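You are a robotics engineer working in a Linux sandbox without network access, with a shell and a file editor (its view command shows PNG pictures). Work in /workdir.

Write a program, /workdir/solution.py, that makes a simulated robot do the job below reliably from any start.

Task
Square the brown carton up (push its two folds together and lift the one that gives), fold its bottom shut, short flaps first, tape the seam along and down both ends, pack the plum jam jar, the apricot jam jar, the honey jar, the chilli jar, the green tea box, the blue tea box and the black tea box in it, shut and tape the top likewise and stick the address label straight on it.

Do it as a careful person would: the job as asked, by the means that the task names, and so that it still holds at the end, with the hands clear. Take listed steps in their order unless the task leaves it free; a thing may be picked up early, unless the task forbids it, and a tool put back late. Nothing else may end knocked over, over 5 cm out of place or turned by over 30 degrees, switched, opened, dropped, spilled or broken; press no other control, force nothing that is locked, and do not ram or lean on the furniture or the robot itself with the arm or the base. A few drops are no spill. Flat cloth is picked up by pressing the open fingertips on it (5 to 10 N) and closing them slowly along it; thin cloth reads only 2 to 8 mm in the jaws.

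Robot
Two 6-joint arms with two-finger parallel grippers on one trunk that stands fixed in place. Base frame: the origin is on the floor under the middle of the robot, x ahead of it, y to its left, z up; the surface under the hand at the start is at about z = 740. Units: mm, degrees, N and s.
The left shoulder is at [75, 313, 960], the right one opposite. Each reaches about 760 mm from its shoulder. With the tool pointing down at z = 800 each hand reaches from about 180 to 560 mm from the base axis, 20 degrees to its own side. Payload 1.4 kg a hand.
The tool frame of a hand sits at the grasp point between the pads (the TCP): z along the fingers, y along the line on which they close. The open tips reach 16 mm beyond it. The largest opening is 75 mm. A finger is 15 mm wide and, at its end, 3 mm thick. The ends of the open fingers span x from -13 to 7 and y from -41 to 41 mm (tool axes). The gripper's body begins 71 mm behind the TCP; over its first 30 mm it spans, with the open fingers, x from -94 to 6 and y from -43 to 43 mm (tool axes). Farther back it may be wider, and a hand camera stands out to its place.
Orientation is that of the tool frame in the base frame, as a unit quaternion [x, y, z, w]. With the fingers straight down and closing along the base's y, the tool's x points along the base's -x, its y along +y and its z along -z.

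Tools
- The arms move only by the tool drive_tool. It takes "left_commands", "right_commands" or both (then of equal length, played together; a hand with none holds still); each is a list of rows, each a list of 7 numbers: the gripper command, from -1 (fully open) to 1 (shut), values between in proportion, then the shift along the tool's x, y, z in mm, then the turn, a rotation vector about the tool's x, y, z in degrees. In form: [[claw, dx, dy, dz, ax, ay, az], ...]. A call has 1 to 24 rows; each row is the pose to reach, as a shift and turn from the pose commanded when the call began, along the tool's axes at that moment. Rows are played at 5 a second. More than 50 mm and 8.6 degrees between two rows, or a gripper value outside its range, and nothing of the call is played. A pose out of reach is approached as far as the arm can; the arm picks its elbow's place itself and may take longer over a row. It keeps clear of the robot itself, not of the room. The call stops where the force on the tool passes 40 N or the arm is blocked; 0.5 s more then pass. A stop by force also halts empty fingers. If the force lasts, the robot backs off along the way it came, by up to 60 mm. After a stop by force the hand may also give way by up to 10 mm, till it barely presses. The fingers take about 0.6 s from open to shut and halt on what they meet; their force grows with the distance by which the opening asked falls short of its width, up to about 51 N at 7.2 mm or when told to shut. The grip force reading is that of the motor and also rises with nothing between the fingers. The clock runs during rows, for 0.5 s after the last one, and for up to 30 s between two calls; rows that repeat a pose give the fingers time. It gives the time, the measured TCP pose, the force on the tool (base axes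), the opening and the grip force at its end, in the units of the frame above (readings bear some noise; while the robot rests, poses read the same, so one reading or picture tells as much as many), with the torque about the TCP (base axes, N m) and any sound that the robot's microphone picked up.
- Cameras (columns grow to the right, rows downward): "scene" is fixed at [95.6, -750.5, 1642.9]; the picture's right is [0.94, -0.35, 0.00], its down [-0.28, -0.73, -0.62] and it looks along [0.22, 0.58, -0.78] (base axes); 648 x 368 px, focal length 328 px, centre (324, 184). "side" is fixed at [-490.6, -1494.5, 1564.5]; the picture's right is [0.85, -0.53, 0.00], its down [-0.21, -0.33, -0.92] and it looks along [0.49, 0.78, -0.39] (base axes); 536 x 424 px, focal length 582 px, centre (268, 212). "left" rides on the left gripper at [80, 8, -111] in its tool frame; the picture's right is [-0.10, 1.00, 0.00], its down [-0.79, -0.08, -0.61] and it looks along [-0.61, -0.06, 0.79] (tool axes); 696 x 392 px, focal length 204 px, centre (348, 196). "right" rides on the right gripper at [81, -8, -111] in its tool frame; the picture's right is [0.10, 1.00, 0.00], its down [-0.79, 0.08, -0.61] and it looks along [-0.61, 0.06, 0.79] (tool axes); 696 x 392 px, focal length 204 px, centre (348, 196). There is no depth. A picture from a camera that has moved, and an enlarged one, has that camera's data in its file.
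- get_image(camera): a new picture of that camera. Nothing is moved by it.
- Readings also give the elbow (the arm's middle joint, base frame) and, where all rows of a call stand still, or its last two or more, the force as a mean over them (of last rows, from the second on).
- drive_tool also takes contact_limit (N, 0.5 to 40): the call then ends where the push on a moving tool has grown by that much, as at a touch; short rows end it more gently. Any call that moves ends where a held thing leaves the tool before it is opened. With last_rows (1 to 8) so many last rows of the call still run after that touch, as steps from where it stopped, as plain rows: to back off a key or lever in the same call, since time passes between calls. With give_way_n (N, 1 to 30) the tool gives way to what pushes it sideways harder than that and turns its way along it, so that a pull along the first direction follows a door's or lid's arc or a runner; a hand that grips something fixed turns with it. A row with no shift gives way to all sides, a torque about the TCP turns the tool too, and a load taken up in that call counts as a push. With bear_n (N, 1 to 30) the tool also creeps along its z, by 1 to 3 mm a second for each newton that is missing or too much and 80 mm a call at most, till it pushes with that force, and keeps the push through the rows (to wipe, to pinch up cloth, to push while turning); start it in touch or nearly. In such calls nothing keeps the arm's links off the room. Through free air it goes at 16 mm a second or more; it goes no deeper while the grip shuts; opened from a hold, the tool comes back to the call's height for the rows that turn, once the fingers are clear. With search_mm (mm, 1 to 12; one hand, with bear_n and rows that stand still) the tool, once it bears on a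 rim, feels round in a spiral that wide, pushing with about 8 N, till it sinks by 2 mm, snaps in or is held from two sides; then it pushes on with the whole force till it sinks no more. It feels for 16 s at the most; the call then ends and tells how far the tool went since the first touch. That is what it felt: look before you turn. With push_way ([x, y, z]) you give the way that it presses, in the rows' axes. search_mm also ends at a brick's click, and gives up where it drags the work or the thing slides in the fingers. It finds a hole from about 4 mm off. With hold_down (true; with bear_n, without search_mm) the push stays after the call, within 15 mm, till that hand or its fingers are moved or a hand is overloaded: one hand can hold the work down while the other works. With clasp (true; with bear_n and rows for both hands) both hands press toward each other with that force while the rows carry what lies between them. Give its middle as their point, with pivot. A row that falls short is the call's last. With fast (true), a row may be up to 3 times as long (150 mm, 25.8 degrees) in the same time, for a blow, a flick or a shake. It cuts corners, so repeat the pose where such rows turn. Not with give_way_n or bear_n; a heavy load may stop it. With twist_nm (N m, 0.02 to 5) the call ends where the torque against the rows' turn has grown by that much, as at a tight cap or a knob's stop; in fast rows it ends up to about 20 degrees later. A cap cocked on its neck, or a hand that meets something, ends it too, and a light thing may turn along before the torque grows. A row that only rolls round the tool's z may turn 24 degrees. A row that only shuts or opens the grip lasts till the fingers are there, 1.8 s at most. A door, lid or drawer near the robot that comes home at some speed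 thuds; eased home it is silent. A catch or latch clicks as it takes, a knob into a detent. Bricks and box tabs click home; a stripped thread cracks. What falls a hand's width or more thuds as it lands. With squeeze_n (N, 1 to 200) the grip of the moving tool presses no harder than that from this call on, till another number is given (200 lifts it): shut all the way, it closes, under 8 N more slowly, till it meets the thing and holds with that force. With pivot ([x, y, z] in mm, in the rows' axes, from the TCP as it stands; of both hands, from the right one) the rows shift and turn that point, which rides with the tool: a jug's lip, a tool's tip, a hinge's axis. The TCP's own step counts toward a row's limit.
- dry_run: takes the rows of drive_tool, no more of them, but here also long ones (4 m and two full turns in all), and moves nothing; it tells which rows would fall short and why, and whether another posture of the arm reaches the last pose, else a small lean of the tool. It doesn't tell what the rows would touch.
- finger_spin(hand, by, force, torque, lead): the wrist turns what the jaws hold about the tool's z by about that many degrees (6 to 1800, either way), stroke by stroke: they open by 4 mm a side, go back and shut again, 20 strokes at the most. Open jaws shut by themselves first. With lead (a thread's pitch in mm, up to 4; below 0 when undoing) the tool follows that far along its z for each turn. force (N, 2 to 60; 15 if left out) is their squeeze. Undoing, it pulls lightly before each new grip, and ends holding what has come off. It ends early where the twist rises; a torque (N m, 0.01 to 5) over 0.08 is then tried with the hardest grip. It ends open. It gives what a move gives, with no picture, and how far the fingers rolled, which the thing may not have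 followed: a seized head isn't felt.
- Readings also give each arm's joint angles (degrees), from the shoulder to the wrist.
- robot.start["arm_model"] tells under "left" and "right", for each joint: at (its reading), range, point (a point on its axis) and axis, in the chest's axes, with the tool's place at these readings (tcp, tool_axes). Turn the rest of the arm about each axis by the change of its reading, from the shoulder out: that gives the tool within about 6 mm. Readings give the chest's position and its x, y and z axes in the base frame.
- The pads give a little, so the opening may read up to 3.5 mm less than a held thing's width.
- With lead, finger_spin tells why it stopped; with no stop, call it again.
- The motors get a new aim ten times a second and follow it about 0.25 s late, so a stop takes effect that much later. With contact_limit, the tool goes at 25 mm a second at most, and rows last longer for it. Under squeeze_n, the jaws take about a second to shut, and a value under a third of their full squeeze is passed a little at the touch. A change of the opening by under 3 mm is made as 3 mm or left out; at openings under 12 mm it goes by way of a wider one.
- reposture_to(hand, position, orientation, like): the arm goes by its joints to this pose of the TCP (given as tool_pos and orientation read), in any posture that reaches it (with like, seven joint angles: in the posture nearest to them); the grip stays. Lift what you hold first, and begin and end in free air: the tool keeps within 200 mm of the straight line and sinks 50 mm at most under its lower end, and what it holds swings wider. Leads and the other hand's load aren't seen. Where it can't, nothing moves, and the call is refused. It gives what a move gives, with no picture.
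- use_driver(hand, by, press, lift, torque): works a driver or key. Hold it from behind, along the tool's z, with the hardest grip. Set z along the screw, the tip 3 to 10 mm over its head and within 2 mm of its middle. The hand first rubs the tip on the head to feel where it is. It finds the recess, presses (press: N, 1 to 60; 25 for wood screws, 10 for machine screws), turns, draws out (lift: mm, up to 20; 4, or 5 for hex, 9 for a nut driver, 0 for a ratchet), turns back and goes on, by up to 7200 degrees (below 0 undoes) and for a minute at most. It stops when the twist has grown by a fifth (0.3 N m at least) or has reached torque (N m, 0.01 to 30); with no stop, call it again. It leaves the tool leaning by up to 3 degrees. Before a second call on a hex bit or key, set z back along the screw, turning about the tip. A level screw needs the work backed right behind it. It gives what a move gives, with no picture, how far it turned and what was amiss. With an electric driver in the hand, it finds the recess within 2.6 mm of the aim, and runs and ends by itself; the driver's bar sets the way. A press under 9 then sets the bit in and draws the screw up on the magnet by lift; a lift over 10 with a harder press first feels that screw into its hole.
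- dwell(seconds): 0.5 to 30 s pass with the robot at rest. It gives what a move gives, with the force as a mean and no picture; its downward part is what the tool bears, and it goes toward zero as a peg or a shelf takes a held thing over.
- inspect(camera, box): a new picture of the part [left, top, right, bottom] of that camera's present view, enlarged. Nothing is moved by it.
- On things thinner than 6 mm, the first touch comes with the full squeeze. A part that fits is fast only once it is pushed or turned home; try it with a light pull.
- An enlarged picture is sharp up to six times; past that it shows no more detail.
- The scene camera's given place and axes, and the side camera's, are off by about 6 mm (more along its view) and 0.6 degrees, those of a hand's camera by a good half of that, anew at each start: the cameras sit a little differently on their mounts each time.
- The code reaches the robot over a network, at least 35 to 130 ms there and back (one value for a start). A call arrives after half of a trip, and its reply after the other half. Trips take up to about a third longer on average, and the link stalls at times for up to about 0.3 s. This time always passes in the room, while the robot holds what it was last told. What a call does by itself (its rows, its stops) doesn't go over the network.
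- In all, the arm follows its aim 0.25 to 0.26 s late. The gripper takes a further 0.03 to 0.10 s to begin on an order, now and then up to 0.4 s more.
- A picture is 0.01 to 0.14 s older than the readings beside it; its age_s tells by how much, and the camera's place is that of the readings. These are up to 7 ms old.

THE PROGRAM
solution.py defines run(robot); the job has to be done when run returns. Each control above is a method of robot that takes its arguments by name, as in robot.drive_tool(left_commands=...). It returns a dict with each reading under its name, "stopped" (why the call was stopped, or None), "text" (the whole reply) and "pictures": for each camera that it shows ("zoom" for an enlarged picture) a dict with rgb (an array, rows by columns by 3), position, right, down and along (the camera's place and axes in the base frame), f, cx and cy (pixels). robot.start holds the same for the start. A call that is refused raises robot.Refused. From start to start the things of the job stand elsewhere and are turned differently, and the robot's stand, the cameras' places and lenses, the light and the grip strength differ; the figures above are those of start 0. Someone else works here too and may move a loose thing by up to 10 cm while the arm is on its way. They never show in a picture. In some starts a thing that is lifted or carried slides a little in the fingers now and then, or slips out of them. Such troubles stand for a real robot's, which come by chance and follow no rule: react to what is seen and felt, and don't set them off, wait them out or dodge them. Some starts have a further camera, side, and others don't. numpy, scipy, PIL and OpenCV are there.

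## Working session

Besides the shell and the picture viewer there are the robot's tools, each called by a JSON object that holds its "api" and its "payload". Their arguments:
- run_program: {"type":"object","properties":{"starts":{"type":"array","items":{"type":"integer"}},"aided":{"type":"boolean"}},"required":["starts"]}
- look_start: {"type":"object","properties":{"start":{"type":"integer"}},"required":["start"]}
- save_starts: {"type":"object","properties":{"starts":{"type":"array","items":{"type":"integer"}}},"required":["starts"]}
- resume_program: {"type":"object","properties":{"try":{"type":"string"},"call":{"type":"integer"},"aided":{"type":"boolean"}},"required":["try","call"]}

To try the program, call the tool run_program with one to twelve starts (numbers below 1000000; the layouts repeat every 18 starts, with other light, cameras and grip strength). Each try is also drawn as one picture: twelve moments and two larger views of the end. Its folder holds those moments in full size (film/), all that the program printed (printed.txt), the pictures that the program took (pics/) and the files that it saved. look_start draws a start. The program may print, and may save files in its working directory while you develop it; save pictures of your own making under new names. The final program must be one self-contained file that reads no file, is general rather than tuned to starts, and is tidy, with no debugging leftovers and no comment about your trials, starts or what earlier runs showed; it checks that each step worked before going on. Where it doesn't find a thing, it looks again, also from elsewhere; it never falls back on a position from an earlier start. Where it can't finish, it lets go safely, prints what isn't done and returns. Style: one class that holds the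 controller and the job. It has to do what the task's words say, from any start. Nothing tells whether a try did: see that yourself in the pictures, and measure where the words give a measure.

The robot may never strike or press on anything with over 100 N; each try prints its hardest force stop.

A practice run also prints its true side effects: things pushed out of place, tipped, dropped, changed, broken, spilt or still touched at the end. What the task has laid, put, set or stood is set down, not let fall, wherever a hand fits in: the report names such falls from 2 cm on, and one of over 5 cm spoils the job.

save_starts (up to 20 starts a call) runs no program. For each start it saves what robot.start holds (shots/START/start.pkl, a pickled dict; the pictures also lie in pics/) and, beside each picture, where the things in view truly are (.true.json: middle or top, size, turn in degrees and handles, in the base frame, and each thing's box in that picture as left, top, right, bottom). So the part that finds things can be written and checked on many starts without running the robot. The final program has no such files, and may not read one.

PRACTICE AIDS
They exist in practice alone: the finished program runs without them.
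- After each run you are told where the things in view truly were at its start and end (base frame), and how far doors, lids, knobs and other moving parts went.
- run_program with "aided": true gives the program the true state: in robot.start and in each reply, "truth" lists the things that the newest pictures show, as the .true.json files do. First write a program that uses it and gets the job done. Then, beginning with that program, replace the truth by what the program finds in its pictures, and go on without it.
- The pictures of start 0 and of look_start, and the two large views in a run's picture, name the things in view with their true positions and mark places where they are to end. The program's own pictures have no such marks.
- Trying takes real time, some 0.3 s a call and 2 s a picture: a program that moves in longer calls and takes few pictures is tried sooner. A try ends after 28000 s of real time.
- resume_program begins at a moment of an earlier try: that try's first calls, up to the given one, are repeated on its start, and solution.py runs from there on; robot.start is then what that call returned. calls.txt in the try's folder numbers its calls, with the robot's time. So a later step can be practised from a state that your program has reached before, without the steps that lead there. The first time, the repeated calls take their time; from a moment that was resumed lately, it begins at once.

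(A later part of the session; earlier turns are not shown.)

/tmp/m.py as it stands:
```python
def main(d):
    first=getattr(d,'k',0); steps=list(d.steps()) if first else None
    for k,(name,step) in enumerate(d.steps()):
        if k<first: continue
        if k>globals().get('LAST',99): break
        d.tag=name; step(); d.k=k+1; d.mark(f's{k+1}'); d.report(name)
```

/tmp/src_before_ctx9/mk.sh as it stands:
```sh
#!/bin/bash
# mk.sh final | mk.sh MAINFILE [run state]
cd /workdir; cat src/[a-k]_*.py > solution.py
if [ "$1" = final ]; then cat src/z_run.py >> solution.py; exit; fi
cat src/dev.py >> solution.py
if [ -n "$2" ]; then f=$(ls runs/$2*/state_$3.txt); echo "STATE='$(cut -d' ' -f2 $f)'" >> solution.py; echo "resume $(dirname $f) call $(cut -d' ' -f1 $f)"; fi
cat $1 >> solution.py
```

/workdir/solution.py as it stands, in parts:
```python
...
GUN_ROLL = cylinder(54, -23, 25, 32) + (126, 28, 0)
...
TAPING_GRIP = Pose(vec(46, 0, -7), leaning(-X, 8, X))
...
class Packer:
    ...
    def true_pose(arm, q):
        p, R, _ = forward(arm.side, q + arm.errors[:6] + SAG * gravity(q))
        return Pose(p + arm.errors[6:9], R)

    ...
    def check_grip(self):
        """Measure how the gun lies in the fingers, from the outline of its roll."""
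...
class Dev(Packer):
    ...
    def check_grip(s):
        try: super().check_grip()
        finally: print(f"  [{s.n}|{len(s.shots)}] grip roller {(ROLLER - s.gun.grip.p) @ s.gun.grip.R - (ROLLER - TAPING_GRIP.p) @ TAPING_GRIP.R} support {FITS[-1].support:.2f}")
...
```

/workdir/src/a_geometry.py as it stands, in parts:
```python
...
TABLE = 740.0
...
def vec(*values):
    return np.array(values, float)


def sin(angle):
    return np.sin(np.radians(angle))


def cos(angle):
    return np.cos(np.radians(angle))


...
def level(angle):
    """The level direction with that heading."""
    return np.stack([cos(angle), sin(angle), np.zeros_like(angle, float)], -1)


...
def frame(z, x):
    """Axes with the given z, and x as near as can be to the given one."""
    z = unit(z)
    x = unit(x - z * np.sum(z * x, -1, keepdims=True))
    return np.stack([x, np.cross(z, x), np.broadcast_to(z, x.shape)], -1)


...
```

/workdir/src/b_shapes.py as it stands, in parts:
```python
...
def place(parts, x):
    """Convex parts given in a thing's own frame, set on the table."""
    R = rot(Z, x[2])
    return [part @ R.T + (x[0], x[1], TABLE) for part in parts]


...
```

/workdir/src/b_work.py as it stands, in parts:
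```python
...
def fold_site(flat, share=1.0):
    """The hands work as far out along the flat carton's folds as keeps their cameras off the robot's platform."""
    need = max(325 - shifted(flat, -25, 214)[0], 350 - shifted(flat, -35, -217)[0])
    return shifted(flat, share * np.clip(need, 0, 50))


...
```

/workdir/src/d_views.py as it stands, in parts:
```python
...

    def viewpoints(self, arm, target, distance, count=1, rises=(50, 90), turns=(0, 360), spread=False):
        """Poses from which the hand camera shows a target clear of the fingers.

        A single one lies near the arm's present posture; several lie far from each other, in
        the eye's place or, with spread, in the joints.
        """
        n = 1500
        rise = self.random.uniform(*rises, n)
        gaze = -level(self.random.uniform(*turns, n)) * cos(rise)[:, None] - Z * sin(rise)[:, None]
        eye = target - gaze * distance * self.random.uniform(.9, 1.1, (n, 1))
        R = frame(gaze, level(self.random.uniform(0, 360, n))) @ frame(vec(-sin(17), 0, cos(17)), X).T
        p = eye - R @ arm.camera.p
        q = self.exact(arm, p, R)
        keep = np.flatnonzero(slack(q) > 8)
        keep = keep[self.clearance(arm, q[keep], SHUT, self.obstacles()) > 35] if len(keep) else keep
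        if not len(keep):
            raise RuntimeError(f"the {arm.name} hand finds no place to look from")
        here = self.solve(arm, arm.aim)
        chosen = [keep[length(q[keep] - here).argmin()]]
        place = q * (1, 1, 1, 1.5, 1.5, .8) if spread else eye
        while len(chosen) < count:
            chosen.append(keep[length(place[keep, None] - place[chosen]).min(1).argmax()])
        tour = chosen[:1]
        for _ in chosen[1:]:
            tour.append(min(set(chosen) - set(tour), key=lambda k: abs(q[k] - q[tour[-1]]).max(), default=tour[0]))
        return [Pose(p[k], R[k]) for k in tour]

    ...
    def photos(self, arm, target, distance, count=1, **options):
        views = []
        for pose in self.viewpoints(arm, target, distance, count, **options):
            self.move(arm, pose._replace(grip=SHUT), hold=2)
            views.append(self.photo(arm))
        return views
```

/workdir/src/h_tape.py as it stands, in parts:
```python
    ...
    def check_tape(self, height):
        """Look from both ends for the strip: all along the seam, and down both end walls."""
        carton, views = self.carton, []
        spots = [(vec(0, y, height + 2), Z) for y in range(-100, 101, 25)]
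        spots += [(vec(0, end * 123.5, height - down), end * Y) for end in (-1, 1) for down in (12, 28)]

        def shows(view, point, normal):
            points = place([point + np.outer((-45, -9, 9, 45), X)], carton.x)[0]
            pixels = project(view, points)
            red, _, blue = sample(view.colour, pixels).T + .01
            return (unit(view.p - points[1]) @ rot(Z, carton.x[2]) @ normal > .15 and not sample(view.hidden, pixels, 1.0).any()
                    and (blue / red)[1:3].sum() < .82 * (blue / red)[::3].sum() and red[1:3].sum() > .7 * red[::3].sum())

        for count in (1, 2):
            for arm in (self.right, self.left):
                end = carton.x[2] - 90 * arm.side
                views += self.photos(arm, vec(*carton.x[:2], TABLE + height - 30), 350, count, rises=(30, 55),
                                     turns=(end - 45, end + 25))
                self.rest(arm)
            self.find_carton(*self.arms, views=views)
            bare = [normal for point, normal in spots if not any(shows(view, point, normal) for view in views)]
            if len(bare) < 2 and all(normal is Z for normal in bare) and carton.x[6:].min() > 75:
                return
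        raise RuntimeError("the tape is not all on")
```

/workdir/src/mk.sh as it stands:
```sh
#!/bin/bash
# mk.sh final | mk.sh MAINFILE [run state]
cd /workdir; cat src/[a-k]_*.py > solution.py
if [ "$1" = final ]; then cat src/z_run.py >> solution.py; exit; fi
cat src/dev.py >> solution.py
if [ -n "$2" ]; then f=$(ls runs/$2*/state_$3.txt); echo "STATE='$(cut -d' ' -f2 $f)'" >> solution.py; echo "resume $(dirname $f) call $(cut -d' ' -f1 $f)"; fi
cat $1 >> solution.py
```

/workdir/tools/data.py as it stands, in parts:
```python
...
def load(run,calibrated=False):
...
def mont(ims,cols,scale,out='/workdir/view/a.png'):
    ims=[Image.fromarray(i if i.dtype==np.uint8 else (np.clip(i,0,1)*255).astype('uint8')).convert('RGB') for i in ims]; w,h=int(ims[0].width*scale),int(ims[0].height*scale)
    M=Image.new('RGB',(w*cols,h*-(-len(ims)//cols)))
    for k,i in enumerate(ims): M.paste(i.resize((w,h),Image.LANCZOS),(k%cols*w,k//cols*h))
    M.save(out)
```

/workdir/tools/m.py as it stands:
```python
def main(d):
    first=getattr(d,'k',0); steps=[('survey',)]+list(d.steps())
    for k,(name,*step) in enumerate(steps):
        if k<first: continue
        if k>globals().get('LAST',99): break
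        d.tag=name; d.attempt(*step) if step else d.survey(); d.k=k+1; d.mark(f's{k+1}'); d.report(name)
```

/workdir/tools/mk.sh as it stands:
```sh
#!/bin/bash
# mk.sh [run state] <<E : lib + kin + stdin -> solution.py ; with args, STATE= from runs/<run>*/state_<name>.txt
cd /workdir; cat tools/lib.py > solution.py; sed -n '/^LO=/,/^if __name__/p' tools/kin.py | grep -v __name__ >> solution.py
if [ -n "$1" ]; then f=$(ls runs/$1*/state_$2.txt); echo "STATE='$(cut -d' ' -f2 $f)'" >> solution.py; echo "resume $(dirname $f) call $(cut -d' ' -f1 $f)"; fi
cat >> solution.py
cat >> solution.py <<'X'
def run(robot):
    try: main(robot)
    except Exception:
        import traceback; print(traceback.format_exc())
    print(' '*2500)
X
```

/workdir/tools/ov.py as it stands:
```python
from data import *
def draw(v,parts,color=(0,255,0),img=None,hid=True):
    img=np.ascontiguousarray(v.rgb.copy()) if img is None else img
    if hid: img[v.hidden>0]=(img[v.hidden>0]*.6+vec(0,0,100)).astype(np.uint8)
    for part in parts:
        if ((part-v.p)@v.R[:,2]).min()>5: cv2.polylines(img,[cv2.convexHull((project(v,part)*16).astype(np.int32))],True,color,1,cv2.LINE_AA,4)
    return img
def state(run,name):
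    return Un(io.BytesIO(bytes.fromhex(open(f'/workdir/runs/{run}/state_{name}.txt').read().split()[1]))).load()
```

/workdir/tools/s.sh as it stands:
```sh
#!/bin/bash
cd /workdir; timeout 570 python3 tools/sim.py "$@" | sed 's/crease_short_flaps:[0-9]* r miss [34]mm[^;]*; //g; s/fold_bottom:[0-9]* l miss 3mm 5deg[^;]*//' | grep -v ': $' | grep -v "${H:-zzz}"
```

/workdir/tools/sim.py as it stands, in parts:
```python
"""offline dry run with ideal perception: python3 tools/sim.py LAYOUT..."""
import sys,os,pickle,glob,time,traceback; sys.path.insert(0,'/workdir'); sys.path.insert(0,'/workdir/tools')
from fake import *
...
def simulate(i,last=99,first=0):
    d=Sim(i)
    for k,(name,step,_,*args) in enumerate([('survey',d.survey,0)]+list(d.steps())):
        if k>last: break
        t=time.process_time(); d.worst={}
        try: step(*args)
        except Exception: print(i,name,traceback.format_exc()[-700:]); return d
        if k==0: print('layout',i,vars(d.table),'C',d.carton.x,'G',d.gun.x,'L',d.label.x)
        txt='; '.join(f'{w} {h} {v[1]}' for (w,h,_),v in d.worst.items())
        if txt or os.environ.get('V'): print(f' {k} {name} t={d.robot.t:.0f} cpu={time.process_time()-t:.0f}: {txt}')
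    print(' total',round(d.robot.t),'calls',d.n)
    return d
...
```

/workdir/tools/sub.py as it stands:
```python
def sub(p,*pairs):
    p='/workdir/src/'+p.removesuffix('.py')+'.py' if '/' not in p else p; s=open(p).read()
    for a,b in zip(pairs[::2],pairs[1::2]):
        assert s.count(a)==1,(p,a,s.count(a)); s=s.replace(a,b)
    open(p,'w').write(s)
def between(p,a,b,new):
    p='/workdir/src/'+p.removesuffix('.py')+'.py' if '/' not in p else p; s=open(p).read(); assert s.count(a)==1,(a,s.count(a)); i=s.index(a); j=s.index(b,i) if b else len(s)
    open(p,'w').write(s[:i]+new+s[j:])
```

```bash
cd /workdir; cat > /tmp/e.py <<'EOF'
import sys; sys.path.insert(0,'/workdir/tools')
from sub import *
sub('d_views','turns=(0, 360), spread=False):','turns=(0, 360), squint=0, spread=False):',
'''clear of the fingers.
''','''clear of the fingers, up to the squint aside.
''',
'''        R = frame(gaze, level(self.random.uniform(0, 360, n))) @ frame(vec(-sin(17), 0, cos(17)), X).T
''','''        aside = self.random.uniform(-squint, squint, (n, 1))
        sight = frame(vec(-sin(17), 0, cos(17)) * cos(aside) + Y * sin(aside), X)
        R = frame(gaze, level(self.random.uniform(0, 360, n))) @ sight.transpose(0, 2, 1)
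''')
sub('h_tape','''                end = carton.x[2] - 90 * arm.side
                views += self.photos(arm, vec(*carton.x[:2], TABLE + height - 30), 350, count, rises=(30, 55),
                                     turns=(end - 45, end + 25))
''','''                target, end = place([vec(0, -80 * arm.side, height - 10)], carton.x)[0], carton.x[2] - 90 * arm.side
                views += self.photos(arm, target, 280, count, rises=(30, 55), turns=(end - 46, end - 10), squint=45)
''')
EOF
python3 /tmp/e.py;  src/mk.sh tools/m.py; sed -i 's/traceback.format_exc()\[-700:\]/" ".join(f"{f.name}:{f.lineno}" for f in traceback.extract_tb(sys.exc_info()[2])),sys.exc_info()[1]/' tools/sim.py; (tools/s.sh 2 3 4 5 > /tmp/o1 2>&1 &  tools/s.sh 0 1 7 8 > /tmp/o2 2>&1; wait); cat /tmp/o1 /tmp/o2 | grep -v -e aside -e '^   gun' | cut -c1-700
```

```text
layout 2 {'near': 265, 'middle': 0} C [462.6  35.    0. ] G [ 383. -279.    0.] L [ 513. -405.    0.]
 3 shutting and taping the bottom t=557 cpu=3: crease_short_flaps:1595 r miss 5mm 12deg q=[-6 22 67 86 60 79]; hold_short_flaps:1610 l links 46; fold_near_bottom_flap:1665 l miss 3mm 5deg q=[ 40 -15 160 -42  78  58]
 8 shutting and taping the top t=1093 cpu=2: fold_top:1698 l links 50; fold_top:1699 l links 51; shut_far_flap:1630 l cam 62; tape:1827 l links 51
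  [427|0] label in hand 0 support 1.00
  label 0 1.0 carton [420. -36.   2.] {'name': 'address label', 'centre': [513.0, -405.0, 815.0], 'size': [76.0, 114.0, 0.0], 'yaw': -90.0, 'tilt': 0, 'foot_top_z': [814.0, 816.0], 'box': [55, 245, 101, 276]}
 total 1240 calls 447
layout 3 {'near': 265, 'middle': -45} C [463.1 -19.4  21. ] G [ 399. -276.  -10.] L [ 502. -470.    8.]
 3 shutting and taping the bottom t=562 cpu=3: crease_short_flaps:1595 r miss 5mm 12deg q=[-6 22 67 86 60 79]; hold_short_flaps:1610 l links 46; fold_near_bottom_flap:1665 l miss 3mm 5deg q=[ 40 -15 160 -42  78  58]
 8 shutting and taping the top t=1115 cpu=2: fold_top:1698 l links 50; fold_top:1699 l links 51; shut_far_flap:1630 l cam 62; tape:1827 l links 51
  [432|0] label in hand 0 support 1.00
  label 0 1.0 carton [420. -50.   2.] {'name': 'address label', 'centre': [502.0, -470.0, 815.0], 'size': [76.0, 114.0, 0.0], 'yaw': -82.0, 'tilt': 0, 'foot_top_z': [814.0, 816.0]}
 total 1265 calls 452
layout 4 {'near': 215, 'middle': -45} C [385.3 -20.8  23. ] G [ 333. -310.    4.] L [ 576. -469.  -19.]
 3 shutting and taping the bottom t=550 cpu=3: crease_short_flaps:1595 r miss 5mm 12deg q=[-6 22 67 86 60 79]; hold_short_flaps:1610 l links 46; fold_near_bottom_flap:1665 l miss 3mm 5deg q=[ 40 -15 160 -42  78  58]
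 8 shutting and taping the top t=1076 cpu=2: fold_top:1698 l links 50; fold_top:1699 l links 51; shut_far_flap:1630 l cam 62; tape:1827 l links 51
  [422|0] label in hand 0 support 1.00
  label 0 1.0 carton [420. -50.   2.] {'name': 'address label', 'centre': [575.0, -469.0, 815.0], 'size': [76.0, 114.0, 0.0], 'yaw': -109.0, 'tilt': 0, 'foot_top_z': [814.0, 816.0], 'box': [45, 254, 95, 278]}
 total 1223 calls 442
layout 5 {'near': 265, 'middle': 0} C [429.8  19.2   5. ] G [ 389. -274.    3.] L [ 466. -423.  -20.]
 3 shutting and taping the bottom t=572 cpu=3: crease_short_flaps:1595 r miss 5mm 12deg q=[-6 22 67 86 60 79]; hold_short_flaps:1610 l links 46; fold_near_bottom_flap:1665 l miss 3mm 5deg q=[ 40 -15 160 -42  78  58]
 8 shutting and taping the top t=1094 cpu=2: fold_top:1698 l links 50; fold_top:1699 l links 51; shut_far_flap:1630 l cam 62; tape:1827 l links 51
  [424|0] label in hand 0 support 1.00
  label 0 1.0 carton [420.  -24.4   2. ] {'name': 'address label', 'centre': [466.0, -423.0, 815.0], 'size': [76.0, 114.0, 0.0], 'yaw': -110.0, 'tilt': 0, 'foot_top_z': [814.0, 816.0]}
 total 1239 calls 444
layout 0 {'near': 220, 'middle': -150} C [ 363.3 -123.4   16. ] G [ 356. -427.    8.] L [ 339. -589.   -1.]
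 3 shutting and taping the bottom t=592 cpu=3: crease_short_flaps:1595 r miss 5mm 12deg q=[-6 22 67 86 60 79]; hold_short_flaps:1610 l links 46; fold_near_bottom_flap:1665 l miss 3mm 5deg q=[ 40 -15 160 -42  78  58]
 8 shutting and taping the top t=1097 cpu=2: fold_top:1698 l links 50; fold_top:1699 l links 51; shut_far_flap:1630 l cam 62; tape:1827 l links 51
  [436|0] label in hand 0 support 1.00
  label 0 1.0 carton [420. -50.   2.] {'name': 'address label', 'centre': [339.0, -590.0, 815.0], 'size': [76.0, 114.0, 0.0], 'yaw': -91.0, 'tilt': 0, 'foot_top_z': [814.0, 816.0]}
 total 1245 calls 456
layout 1 {'near': 165, 'middle': 55} C [362.6  85.    0. ] G [ 283. -229.    0.] L [ 413. -355.    0.]
 1 squaring the carton up t=267 cpu=3: take_gun:1742 r cam 61
 3 shutting and taping the bottom t=574 cpu=3: crease_short_flaps:1595 r miss 5mm 12deg q=[-6 22 67 86 60 79]; hold_short_flaps:1610 l links 46; fold_near_bottom_flap:1665 l miss 3mm 5deg q=[ 40 -15 160 -42  78  58]
 8 shutting and taping the top t=1094 cpu=2: fold_top:1698 l links 50; fold_top:1699 l links 51; shut_far_flap:1630 l cam 62; tape:1827 l links 51
  [422|0] label in hand 0 support 1.00
  label 0 1.0 carton [420.  14.   2.] {'name': 'address label', 'centre': [413.0, -355.0, 815.0], 'size': [76.0, 114.0, 0.0], 'yaw': -90.0, 'tilt': 0, 'foot_top_z': [814.0, 816.0], 'box': [0, 226, 42, 255]}
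 total 1252 calls 443
layout 7 {'near': np.float64(265.0), 'middle': np.float64(-45.0)} C [414.2 -10.9   6. ] G [ 377. -324.   -3.] L [ 443. -494.   35.]
 3 shutting and taping the bottom t=559 cpu=3: crease_short_flaps:1595 r miss 5mm 12deg q=[-6 22 67 86 60 79]; hold_short_flaps:1610 l links 46; fold_near_bottom_flap:1665 l miss 3mm 5deg q=[ 40 -15 160 -42  78  58]
 8 shutting and taping the top t=1095 cpu=2: fold_top:1698 l links 50; fold_top:1699 l links 51; shut_far_flap:1630 l cam 62; tape:1827 l links 51
  [438|0] label in hand 0 support 1.00
  label 0 1.0 carton [420. -50.   2.] {'name': 'address label', 'centre': [443.0, -494.0, 815.0], 'size': [76.0, 114.0, 0.0], 'yaw': -55.0, 'tilt': 0, 'foot_top_z': [814.0, 816.0]}
 total 1242 calls 458
layout 8 {'near': np.float64(310.0), 'middle': np.float64(-100.0)} C [477.  -77.9  11. ] G [ 444. -401.    4.] L [ 558. -545.  -34.]
 3 shutting and taping the bottom t=530 cpu=3: crease_short_flaps:1595 r miss 5mm 13deg q=[-6 25 63 86 60 79]; hold_short_flaps:1610 l links 47; fold_near_bottom_flap:1665 l miss 3mm 4deg q=[ 40 -13 160 -45  78  58]
 8 shutting and taping the top t=1102 cpu=2: fold_top:1698 l links 50; fold_top:1699 l links 51; shut_far_flap:1630 l cam 62; tape:1827 l links 51
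  [431|0] label in hand 0 support 1.00
  label 0 1.0 carton [425. -50.   2.] {'name': 'address label', 'centre': [558.0, -545.0, 815.0], 'size': [76.0, 114.0, 0.0], 'yaw': -124.0, 'tilt': 0, 'foot_top_z': [814.0, 816.0], 'box': [0, 234, 14, 251]}
 total 1246 calls 451
```

```bash
cd /workdir; cat > /tmp/b.py <<'EOF'
import sys,time; sys.path.insert(0,'/workdir/tools')
from ov import *
import solution
d,V=load('072_start51',True)
ims=[]
for k,v in enumerate(V):
    if v.arm.name!='right': continue
    d.gun=SimpleNamespace(grip=TAPING_GRIP); d.photo=lambda arm:v
    t=time.time()
    try: d.check_grip()
    except RuntimeError as e: print(e)
    hand=d.true_pose(d.right,v.q); g=d.gun.grip
    ims.append(draw(v,[(GUN_ROLL-g.p)@g.R@hand.R.T+hand.p])); print(k,time.time()-t)
mont(ims[:4],2,.8)
EOF
python3 /tmp/b.py
```

```text
  [0|0] grip roller [0. 0. 0.] support 0.12
the tape gun doesn't lie right in the hand
0 0.01725172996520996
  [0|0] grip roller [0.9 2.2 1.2] support 0.91
1 0.01681995391845703
  [0|0] grip roller [-0.   3.1 14.2] support 0.93
2 0.016015291213989258
  [0|0] grip roller [-0.5  2.9 16.1] support 0.92
4 0.01563715934753418
```

View /workdir/view/a.png

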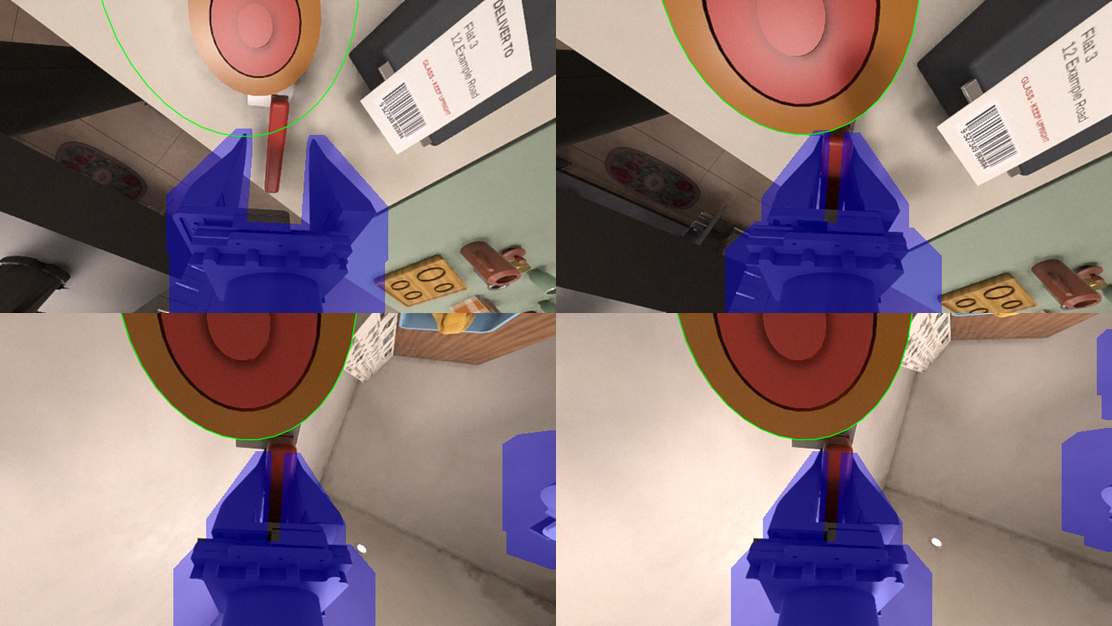

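```bash
cd /workdir
src/mk.sh tools/m.py
```

```text
(no output)
```

{"api": "run_program", "payload": {"starts": [54,55,56,57,58,59,60,61,62,63,64,65], "aided": true}}

```text
start 54: the program ran to its end; ended at 1810 s after 885 calls; force stops 1, the hardest at 40 N; side effects: none; picture: runs/073_start54/film.png
truly, at the start (base frame, mm): brown carton middle [340.0, -42.0, 742.0], turned -74.0 degrees; plum jam jar middle [339.0, 149.0, 771.0], turned -44.0 degrees; brown carton inside top [297.0, -54.0, 828.0], turned -74.0 degrees; apricot jam jar middle [302.0, 310.0, 771.0], turned 149.0 degrees; honey jar middle [528.0, 222.0, 771.0], turned 53.0 degrees; chilli jar middle [422.0, 285.0, 771.0], turned -80.0 degrees; green tea box middle [441.0, 155.0, 774.0], turned -108.0 degrees; blue tea box middle [619.0, 256.0, 774.0], turned 93.0 degrees; black tea box middle [574.0, 5.0, 774.0], turned -152.0 degrees; address label middle [339.0, -589.0, 815.0], turned -91.0 degrees; brown carton left bottom flap middle [244.0, -33.0, 749.0], turned to 0.0 degrees (shut 90.0, open 0.0); brown carton front bottom flap middle [249.0, -68.0, 742.0], turned to 0.0 degrees (shut 90.0, open 0.0); brown carton left wall middle [330.0, -8.0, 749.0], turned to 2.0 degrees (shut 90.0, open 0.0); brown carton left top flap middle [417.0, 16.0, 749.0], turned to 0.0 degrees (shut 90.0, open 0.0); brown carton front top flap middle [430.0, -17.0, 742.0], turned to 0.0 degrees (shut 90.0, open 0.0); brown carton back bottom flap middle [296.0, -231.0, 752.0], turned to 0.0 degrees (shut 90.0, open 0.0)
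truly, at the end (base frame, mm): brown carton middle [320.0, -53.0, 792.0], turned 91.0 degrees; plum jam jar middle [459.0, -2.0, 778.0], turned -173.0 degrees; brown carton inside top [407.0, -51.0, 748.0], turned 91.0 degrees; apricot jam jar middle [455.0, -114.0, 778.0], turned -107.0 degrees; honey jar middle [410.0, 28.0, 778.0], turned 76.0 degrees; chilli jar middle [359.0, -114.0, 778.0], turned 28.0 degrees; green tea box middle [449.0, -60.0, 777.0], turned 1.0 degrees; blue tea box middle [364.0, -7.0, 781.0], turned -180.0 degrees; black tea box middle [368.0, -64.0, 777.0], turned -2.0 degrees; address label middle [364.0, -47.0, 845.0], turned 2.0 degrees; brown carton left top flap middle [407.0, -127.0, 839.0], turned to 89.8 degrees (shut 90.0, open 0.0); brown carton left wall middle [409.0, -170.0, 792.0], turned to 88.1 degrees (shut 90.0, open 0.0); red tape gun middle [446.0, -398.0, 769.0], turned 8.0 degrees; brown carton front top flap middle [363.0, -52.0, 843.0], turned to 90.1 degrees (shut 90.0, open 0.0); brown carton left bottom flap middle [407.0, -127.0, 745.0], turned to 89.7 degrees (shut 90.0, open 0.0); brown carton right wall middle [404.0, 73.0, 792.0], turned to 88.1 degrees (shut 90.0, open 0.0)
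truly, parts that move: brown carton left bottom flap turns from 90 (shut) to 0 (open) degrees: 0 at the start, 0 to 124.4 on the way, 89.7 at the end; brown carton front bottom flap turns from 90 (shut) to 0 (open) degrees: 0 at the start, 0 to 90.3 on the way, 90 at the end; brown carton left wall turns from 90 (shut) to 0 (open) degrees: 2 at the start, 2 to 135 on the way, 88.1 at the end; brown carton left top flap turns from 90 (shut) to 0 (open) degrees: 0 at the start, -1 to 109.5 on the way, 89.8 at the end; brown carton front top flap turns from 90 (shut) to 0 (open) degrees: 0 at the start, 0 to 90.3 on the way, 90.1 at the end; brown carton back bottom flap turns from 90 (shut) to 0 (open) degrees: 0 at the start, -1.4 to 90.3 on the way, 90 at the end; brown carton right bottom flap turns from 90 (shut) to 0 (open) degrees: -0 at the start, -0 to 119.5 on the way, 89.7 at the end; brown carton right wall turns from 90 (shut) to 0 (open) degrees: 2 at the start, 2 to 135 on the way, 88.1 at the end

start 55: the program ran to its end; ended at 1694 s after 792 calls; force stops 0; side effects: none; picture: runs/073_start55/film.png
truly, at the start (base frame, mm): brown carton middle [363.0, 170.0, 742.0], turned -90.0 degrees; plum jam jar middle [213.0, 329.0, 771.0], turned -35.0 degrees; brown carton inside top [318.0, 170.0, 828.0], turned -90.0 degrees; apricot jam jar middle [521.0, 484.0, 771.0], turned 170.0 degrees; honey jar middle [236.0, 524.0, 771.0], turned -123.0 degrees; chilli jar middle [415.0, 521.0, 771.0], turned 153.0 degrees; green tea box middle [472.0, 347.0, 774.0], turned -115.0 degrees; blue tea box middle [248.0, 419.0, 774.0], turned 156.0 degrees; black tea box middle [352.0, 324.0, 774.0], turned 82.0 degrees; address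 label middle [413.0, -355.0, 815.0], turned -90.0 degrees; label feeder middle [439.0, -355.0, 777.0], turned -90.0 degrees; red tape gun middle [377.0, -212.0, 769.0], turned 0.0 degrees; brown carton right wall middle [363.0, -35.0, 745.0], turned to 2.0 degrees (shut 90.0, open 0.0); brown carton left bottom flap middle [273.0, 205.0, 749.0], turned to 0.0 degrees (shut 90.0, open 0.0); brown carton left wall middle [363.0, 205.0, 749.0], turned to 2.0 degrees (shut 90.0, open 0.0); brown carton right bottom flap middle [273.0, -35.0, 745.0], turned to -0.0 degrees (shut 90.0, open 0.0)
truly, at the end (base frame, mm): brown carton middle [330.0, -8.0, 792.0], turned 98.0 degrees; plum jam jar middle [463.0, 72.0, 778.0], turned -172.0 degrees; brown carton inside top [416.0, 4.0, 748.0], turned 98.0 degrees; apricot jam jar middle [468.0, -44.0, 778.0], turned 83.0 degrees; honey jar middle [403.0, 94.0, 778.0], turned 21.0 degrees; chilli jar middle [371.0, -60.0, 778.0], turned -140.0 degrees; green tea box middle [370.0, -4.0, 777.0], turned -173.0 degrees; blue tea box middle [461.0, 13.0, 777.0], turned 9.0 degrees; black tea box middle [363.0, 50.0, 781.0], turned -172.0 degrees; address label middle [371.0, 2.0, 845.0], turned 8.0 degrees; label feeder middle [380.0, -349.0, 777.0], turned -50.0 degrees; red tape gun middle [375.0, -218.0, 769.0], turned -3.0 degrees; brown carton right wall middle [399.0, 125.0, 792.0], turned to 89.3 degrees (shut 90.0, open 0.0); brown carton right top flap middle [405.0, 83.0, 839.0], turned to 89.9 degrees (shut 90.0, open 0.0); brown carton left top flap middle [426.0, -73.0, 839.0], turned to 89.9 degrees (shut 90.0, open 0.0); brown carton left wall middle [433.0, -116.0, 792.0], turned to 89.3 degrees (shut 90.0,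 open 0.0)
truly, parts that move: brown carton right wall turns from 90 (shut) to 0 (open) degrees: 2 at the start, 2 to 135 on the way, 89.3 at the end; brown carton left bottom flap turns from 90 (shut) to 0 (open) degrees: 0 at the start, -0.3 to 121.5 on the way, 89.7 at the end; brown carton left wall turns from 90 (shut) to 0 (open) degrees: 2 at the start, 2 to 135 on the way, 89.3 at the end; brown carton right bottom flap turns from 90 (shut) to 0 (open) degrees: -0 at the start, -0.4 to 120.3 on the way, 89.9 at the end; brown carton left top flap turns from 90 (shut) to 0 (open) degrees: 0 at the start, 0 to 109.4 on the way, 89.9 at the end; brown carton front bottom flap turns from 90 (shut) to 0 (open) degrees: 0 at the start, 0 to 90.3 on the way, 90 at the end; brown carton front top flap turns from 90 (shut) to 0 (open) degrees: 0 at the start, -1.1 to 90.3 on the way, 90.1 at the end; brown carton back bottom flap turns from 90 (shut) to 0 (open) degrees: 0 at the start, 0 to 90.3 on the way, 90 at the end

start 56: the program ran to its end; ended at 1446 s after 708 calls; force stops 0; side effects: none; picture: runs/073_start56/film.png
truly, at the start (base frame, mm): brown carton middle [463.0, 120.0, 742.0], turned -90.0 degrees; plum jam jar middle [420.0, 466.0, 771.0], turned -136.0 degrees; brown carton inside top [418.0, 120.0, 828.0], turned -90.0 degrees; apricot jam jar middle [299.0, 348.0, 771.0], turned 68.0 degrees; honey jar middle [637.0, 310.0, 771.0], turned -25.0 degrees; chilli jar middle [461.0, 327.0, 771.0], turned 172.0 degrees; green tea box middle [546.0, 477.0, 774.0], turned -180.0 degrees; blue tea box middle [309.0, 432.0, 774.0], turned -3.0 degrees; black tea box middle [541.0, 305.0, 774.0], turned 89.0 degrees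; address label middle [513.0, -405.0, 815.0], turned -90.0 degrees; brown carton front bottom flap middle [369.0, 120.0, 742.0], turned to 0.0 degrees (shut 90.0, open 0.0); brown carton back bottom flap middle [369.0, -50.0, 752.0], turned to 0.0 degrees (shut 90.0, open 0.0); brown carton left bottom flap middle [373.0, 155.0, 749.0], turned to 0.0 degrees (shut 90.0, open 0.0); brown carton right bottom flap middle [373.0, -85.0, 745.0], turned to -0.0 degrees (shut 90.0, open 0.0); brown carton back wall middle [463.0, -50.0, 752.0], turned to 178.0 degrees (shut 90.0, open 0.0); brown carton left wall middle [463.0, 155.0, 749.0], turned to 2.0 degrees (shut 90.0, open 0.0)
truly, at the end (base frame, mm): brown carton middle [334.0, -43.0, 792.0], turned 92.0 degrees; plum jam jar middle [375.0, -93.0, 778.0], turned -63.0 degrees; brown carton inside top [421.0, -40.0, 748.0], turned 92.0 degrees; apricot jam jar middle [468.0, -90.0, 778.0], turned -35.0 degrees; honey jar middle [466.0, 22.0, 778.0], turned 154.0 degrees; chilli jar middle [421.0, 54.0, 778.0], turned 33.0 degrees; green tea box middle [375.0, 8.0, 781.0], turned -179.0 degrees; blue tea box middle [473.0, -37.0, 777.0], turned -179.0 degrees; black tea box middle [368.0, -44.0, 777.0], turned -178.0 degrees; address label middle [381.0, -40.0, 845.0], turned 2.0 degrees; brown carton left top flap middle [422.0, -116.0, 839.0], turned to 89.8 degrees (shut 90.0, open 0.0); brown carton left wall middle [425.0, -159.0, 792.0], turned to 88.3 degrees (shut 90.0, open 0.0); red tape gun middle [473.0, -264.0, 769.0], turned 0.0 degrees; brown carton front top flap middle [377.0, -41.0, 843.0], turned to 90.1 degrees (shut 90.0, open 0.0); brown carton right wall middle [416.0, 85.0, 792.0], turned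 to 88.3 degrees (shut 90.0, open 0.0); label feeder middle [539.0, -405.0, 777.0], turned -90.0 degrees
truly, parts that move: brown carton front bottom flap turns from 90 (shut) to 0 (open) degrees: 0 at the start, -0.2 to 90.3 on the way, 90 at the end; brown carton back bottom flap turns from 90 (shut) to 0 (open) degrees: 0 at the start, 0 to 90.3 on the way, 90 at the end; brown carton left bottom flap turns from 90 (shut) to 0 (open) degrees: 0 at the start, 0 to 120.4 on the way, 89.7 at the end; brown carton right bottom flap turns from 90 (shut) to 0 (open) degrees: -0 at the start, -0 to 119.9 on the way, 89.7 at the end; brown carton back wall turns from 90 (shut) to 0 (open) degrees: 178 at the start, 45 to 178 on the way, 91.7 at the end; brown carton left wall turns from 90 (shut) to 0 (open) degrees: 2 at the start, 2 to 135 on the way, 88.3 at the end; brown carton right wall turns from 90 (shut) to 0 (open) degrees: 2 at the start, 2 to 135 on the way, 88.3 at the end; brown carton back top flap turns from 90 (shut) to 0 (open) degrees: 0 at the start, -0.8 to 90.3 on the way, 90 at the end

start 57: the program ran to its end; ended at 1566 s after 760 calls; force stops 0; side effects: none; picture: runs/073_start57/film.png
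truly, at the start (base frame, mm): brown carton middle [433.0, 60.0, 742.0], turned -69.0 degrees; plum jam jar middle [577.0, 293.0, 771.0], turned -9.0 degrees; brown carton inside top [391.0, 44.0, 828.0], turned -69.0 degrees; apricot jam jar middle [368.0, 267.0, 771.0], turned -163.0 degrees; honey jar middle [648.0, 29.0, 771.0], turned -112.0 degrees; chilli jar middle [445.0, 300.0, 771.0], turned 47.0 degrees; green tea box middle [702.0, 288.0, 774.0], turned 160.0 degrees; blue tea box middle [409.0, 434.0, 774.0], turned -131.0 degrees; black tea box middle [600.0, 419.0, 774.0], turned -43.0 degrees; address label middle [502.0, -470.0, 815.0], turned -82.0 degrees; label feeder middle [528.0, -467.0, 777.0], turned -82.0 degrees; brown carton left bottom flap middle [336.0, 60.0, 749.0], turned to 0.0 degrees (shut 90.0, open 0.0); red tape gun middle [494.0, -275.0, 769.0], turned -10.0 degrees; brown carton left wall middle [420.0, 93.0, 749.0], turned to 2.0 degrees (shut 90.0, open 0.0); brown carton right bottom flap middle [424.0, -163.0, 745.0], turned to -0.0 degrees (shut 90.0, open 0.0); brown carton front bottom flap middle [346.0, 26.0, 742.0], turned to 0.0 degrees (shut 90.0, open 0.0)
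truly, at the end (base frame, mm): brown carton middle [326.0, -59.0, 792.0], turned 91.0 degrees; plum jam jar middle [461.0, 2.0, 778.0], turned -72.0 degrees; brown carton inside top [413.0, -57.0, 748.0], turned 91.0 degrees; apricot jam jar middle [465.0, -109.0, 778.0], turned -49.0 degrees; honey jar middle [413.0, 33.0, 778.0], turned -5.0 degrees; chilli jar middle [363.0, -117.0, 778.0], turned 39.0 degrees; green tea box middle [365.0, -6.0, 781.0], turned 1.0 degrees; blue tea box middle [462.0, -57.0, 777.0], turned 2.0 degrees; black tea box middle [372.0, -61.0, 777.0], turned 0.0 degrees; address label middle [371.0, -55.0, 845.0], turned 1.0 degrees; brown carton left top flap middle [414.0, -135.0, 839.0], turned to 89.8 degrees (shut 90.0, open 0.0); brown carton left wall middle [415.0, -178.0, 792.0], turned to 89.4 degrees (shut 90.0, open 0.0); brown carton front top flap middle [369.0, -58.0, 843.0], turned to 90.1 degrees (shut 90.0, open 0.0); red tape gun middle [492.0, -276.0, 769.0], turned -10.0 degrees; brown carton left bottom flap middle [414.0, -135.0, 745.0], turned to 89.7 degrees (shut 90.0, open 0.0); brown carton right wall middle [411.0, 65.0, 792.0], turned to 89.4 degrees (shut 90.0, open 0.0)
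truly, parts that move: brown carton left bottom flap turns from 90 (shut) to 0 (open) degrees: 0 at the start, -0.8 to 121 on the way, 89.7 at the end; brown carton left wall turns from 90 (shut) to 0 (open) degrees: 2 at the start, 2 to 135 on the way, 89.4 at the end; brown carton right bottom flap turns from 90 (shut) to 0 (open) degrees: -0 at the start, -0.8 to 121.3 on the way, 89.8 at the end; brown carton front bottom flap turns from 90 (shut) to 0 (open) degrees: 0 at the start, 0 to 90.3 on the way, 90 at the end; brown carton back bottom flap turns from 90 (shut) to 0 (open) degrees: 0 at the start, 0 to 90.3 on the way, 90 at the end; brown carton left top flap turns from 90 (shut) to 0 (open) degrees: 0 at the start, -0.1 to 109.4 on the way, 89.8 at the end; brown carton back wall turns from 90 (shut) to 0 (open) degrees: 178 at the start, 45 to 178 on the way, 90.6 at the end; brown carton back top flap turns from 90 (shut) to 0 (open) degrees: 0 at the start, -0.7 to 90.3 on the way, 90 at the end

start 58: the program ran to its end; ended at 1973 s after 945 calls; force stops 0; side effects: none; picture: runs/073_start58/film.png
truly, at the start (base frame, mm): brown carton middle [352.0, 57.0, 742.0], turned -67.0 degrees; plum jam jar middle [350.0, 286.0, 771.0], turned -109.0 degrees; brown carton inside top [311.0, 40.0, 828.0], turned -67.0 degrees; apricot jam jar middle [279.0, 425.0, 771.0], turned -159.0 degrees; honey jar middle [551.0, 308.0, 771.0], turned 141.0 degrees; chilli jar middle [605.0, 229.0, 771.0], turned -18.0 degrees; green tea box middle [582.0, 391.0, 774.0], turned -6.0 degrees; blue tea box middle [441.0, 355.0, 774.0], turned -159.0 degrees; black tea box middle [454.0, 469.0, 774.0], turned -180.0 degrees; address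 label middle [575.0, -469.0, 815.0], turned -109.0 degrees; brown carton front bottom flap middle [266.0, 21.0, 742.0], turned to 0.0 degrees (shut 90.0, open 0.0); brown carton left bottom flap middle [256.0, 55.0, 749.0], turned to 0.0 degrees (shut 90.0, open 0.0); brown carton back bottom flap middle [331.0, -135.0, 752.0], turned to 0.0 degrees (shut 90.0, open 0.0); brown carton left wall middle [339.0, 90.0, 749.0], turned to 2.0 degrees (shut 90.0, open 0.0); brown carton back wall middle [418.0, -99.0, 752.0], turned to 178.0 degrees (shut 90.0, open 0.0); brown carton right bottom flap middle [348.0, -166.0, 745.0], turned to -0.0 degrees (shut 90.0, open 0.0)
truly, at the end (base frame, mm): brown carton middle [328.0, -55.0, 792.0], turned 92.0 degrees; plum jam jar middle [363.0, -112.0, 778.0], turned -72.0 degrees; brown carton inside top [415.0, -52.0, 748.0], turned 92.0 degrees; apricot jam jar middle [467.0, -107.0, 778.0], turned -1.0 degrees; honey jar middle [415.0, 30.0, 778.0], turned 153.0 degrees; chilli jar middle [457.0, 4.0, 778.0], turned -175.0 degrees; green tea box middle [369.0, -8.0, 781.0], turned 1.0 degrees; blue tea box middle [463.0, -52.0, 777.0], turned 2.0 degrees; black tea box middle [373.0, -63.0, 777.0], turned -180.0 degrees; address label middle [372.0, -53.0, 845.0], turned 2.0 degrees; brown carton left top flap middle [416.0, -129.0, 839.0], turned to 89.8 degrees (shut 90.0, open 0.0); red tape gun middle [424.0, -285.0, 769.0], turned 4.0 degrees; brown carton left wall middle [418.0, -172.0, 792.0], turned to 88.6 degrees (shut 90.0, open 0.0); brown carton front top flap middle [371.0, -54.0, 843.0], turned to 90.1 degrees (shut 90.0, open 0.0); brown carton right wall middle [411.0, 71.0, 792.0], turned to 88.6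 degrees (shut 90.0, open 0.0); brown carton left bottom flap middle [416.0, -129.0, 745.0], turned to 89.7 degrees (shut 90.0, open 0.0)
truly, parts that move: brown carton front bottom flap turns from 90 (shut) to 0 (open) degrees: 0 at the start, 0 to 90.3 on the way, 90 at the end; brown carton left bottom flap turns from 90 (shut) to 0 (open) degrees: 0 at the start, -0.2 to 121 on the way, 89.7 at the end; brown carton back bottom flap turns from 90 (shut) to 0 (open) degrees: 0 at the start, -1 to 90.3 on the way, 90 at the end; brown carton left wall turns from 90 (shut) to 0 (open) degrees: 2 at the start, 2 to 135 on the way, 88.6 at the end; brown carton back wall turns from 90 (shut) to 0 (open) degrees: 178 at the start, 45 to 178 on the way, 91.4 at the end; brown carton right bottom flap turns from 90 (shut) to 0 (open) degrees: -0 at the start, -0.5 to 116.7 on the way, 89.7 at the end; brown carton left top flap turns from 90 (shut) to 0 (open) degrees: 0 at the start, 0 to 109.4 on the way, 89.8 at the end; brown carton back top flap turns from 90 (shut) to 0 (open) degrees: 0 at the start, -1.1 to 90.3 on the way, 90 at the end

start 59: the program ran to its end; ended at 1791 s after 868 calls; force stops 0; side effects: none; picture: runs/073_start59/film.png
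truly, at the start (base frame, mm): brown carton middle [422.0, 103.0, 742.0], turned -85.0 degrees; plum jam jar middle [363.0, 280.0, 771.0], turned -54.0 degrees; brown carton inside top [378.0, 100.0, 828.0], turned -85.0 degrees; apricot jam jar middle [374.0, 532.0, 771.0], turned -110.0 degrees; honey jar middle [360.0, 376.0, 771.0], turned 129.0 degrees; chilli jar middle [446.0, 463.0, 771.0], turned 93.0 degrees; green tea box middle [550.0, 292.0, 774.0], turned -44.0 degrees; blue tea box middle [444.0, 362.0, 774.0], turned 90.0 degrees; black tea box middle [555.0, 452.0, 774.0], turned -94.0 degrees; address label middle [466.0, -423.0, 815.0], turned -110.0 degrees; brown carton front bottom flap middle [329.0, 95.0, 742.0], turned to 0.0 degrees (shut 90.0, open 0.0); brown carton left bottom flap middle [330.0, 131.0, 749.0], turned to 0.0 degrees (shut 90.0, open 0.0); brown carton back bottom flap middle [343.0, -74.0, 752.0], turned to 0.0 degrees (shut 90.0, open 0.0); brown carton left wall middle [419.0, 138.0, 749.0], turned to 2.0 degrees (shut 90.0, open 0.0); brown carton back wall middle [437.0, -66.0, 752.0], turned to 178.0 degrees (shut 90.0, open 0.0); brown carton left top flap middle [509.0, 146.0, 749.0], turned to 0.0 degrees (shut 90.0, open 0.0)
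truly, at the end (base frame, mm): brown carton middle [325.0, -32.0, 792.0], turned 91.0 degrees; plum jam jar middle [409.0, 62.0, 778.0], turned -68.0 degrees; brown carton inside top [412.0, -30.0, 748.0], turned 91.0 degrees; apricot jam jar middle [461.0, -83.0, 778.0], turned 118.0 degrees; honey jar middle [459.0, 26.0, 778.0], turned -35.0 degrees; chilli jar middle [357.0, -85.0, 778.0], turned 12.0 degrees; green tea box middle [360.0, 23.0, 781.0], turned 1.0 degrees; blue tea box middle [461.0, -33.0, 777.0], turned -179.0 degrees; black tea box middle [361.0, -35.0, 777.0], turned 1.0 degrees; address label middle [367.0, -22.0, 845.0], turned 2.0 degrees; brown carton left top flap middle [413.0, -107.0, 839.0], turned to 89.9 degrees (shut 90.0, open 0.0); brown carton left wall middle [414.0, -150.0, 792.0], turned to 88.6 degrees (shut 90.0, open 0.0); label feeder middle [490.0, -432.0, 777.0], turned -110.0 degrees; red tape gun middle [482.0, -253.0, 769.0], turned 1.0 degrees; brown carton right wall middle [410.0, 94.0, 792.0], turned to 88.6 degrees (shut 90.0, open 0.0); brown carton front top flap middle [368.0, -31.0, 843.0], turned to 90.1 degrees (shut 90.0, open 0.0)
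truly, parts that move: brown carton front bottom flap turns from 90 (shut) to 0 (open) degrees: 0 at the start, -0.2 to 90.3 on the way, 90 at the end; brown carton left bottom flap turns from 90 (shut) to 0 (open) degrees: 0 at the start, 0 to 120.8 on the way, 89.7 at the end; brown carton back bottom flap turns from 90 (shut) to 0 (open) degrees: 0 at the start, 0 to 90.3 on the way, 90 at the end; brown carton left wall turns from 90 (shut) to 0 (open) degrees: 2 at the start, 2 to 135 on the way, 88.6 at the end; brown carton back wall turns from 90 (shut) to 0 (open) degrees: 178 at the start, 45 to 178 on the way, 91.4 at the end; brown carton left top flap turns from 90 (shut) to 0 (open) degrees: 0 at the start, -0.1 to 109.4 on the way, 89.9 at the end; brown carton right bottom flap turns from 90 (shut) to 0 (open) degrees: -0 at the start, -0.1 to 123.6 on the way, 90 at the end; brown carton back top flap turns from 90 (shut) to 0 (open) degrees: 0 at the start, -0.9 to 90.3 on the way, 90 at the end

start 60: the program ran to its end; ended at 1504 s after 716 calls; force stops 0; side effects: none; picture: runs/073_start60/film.png
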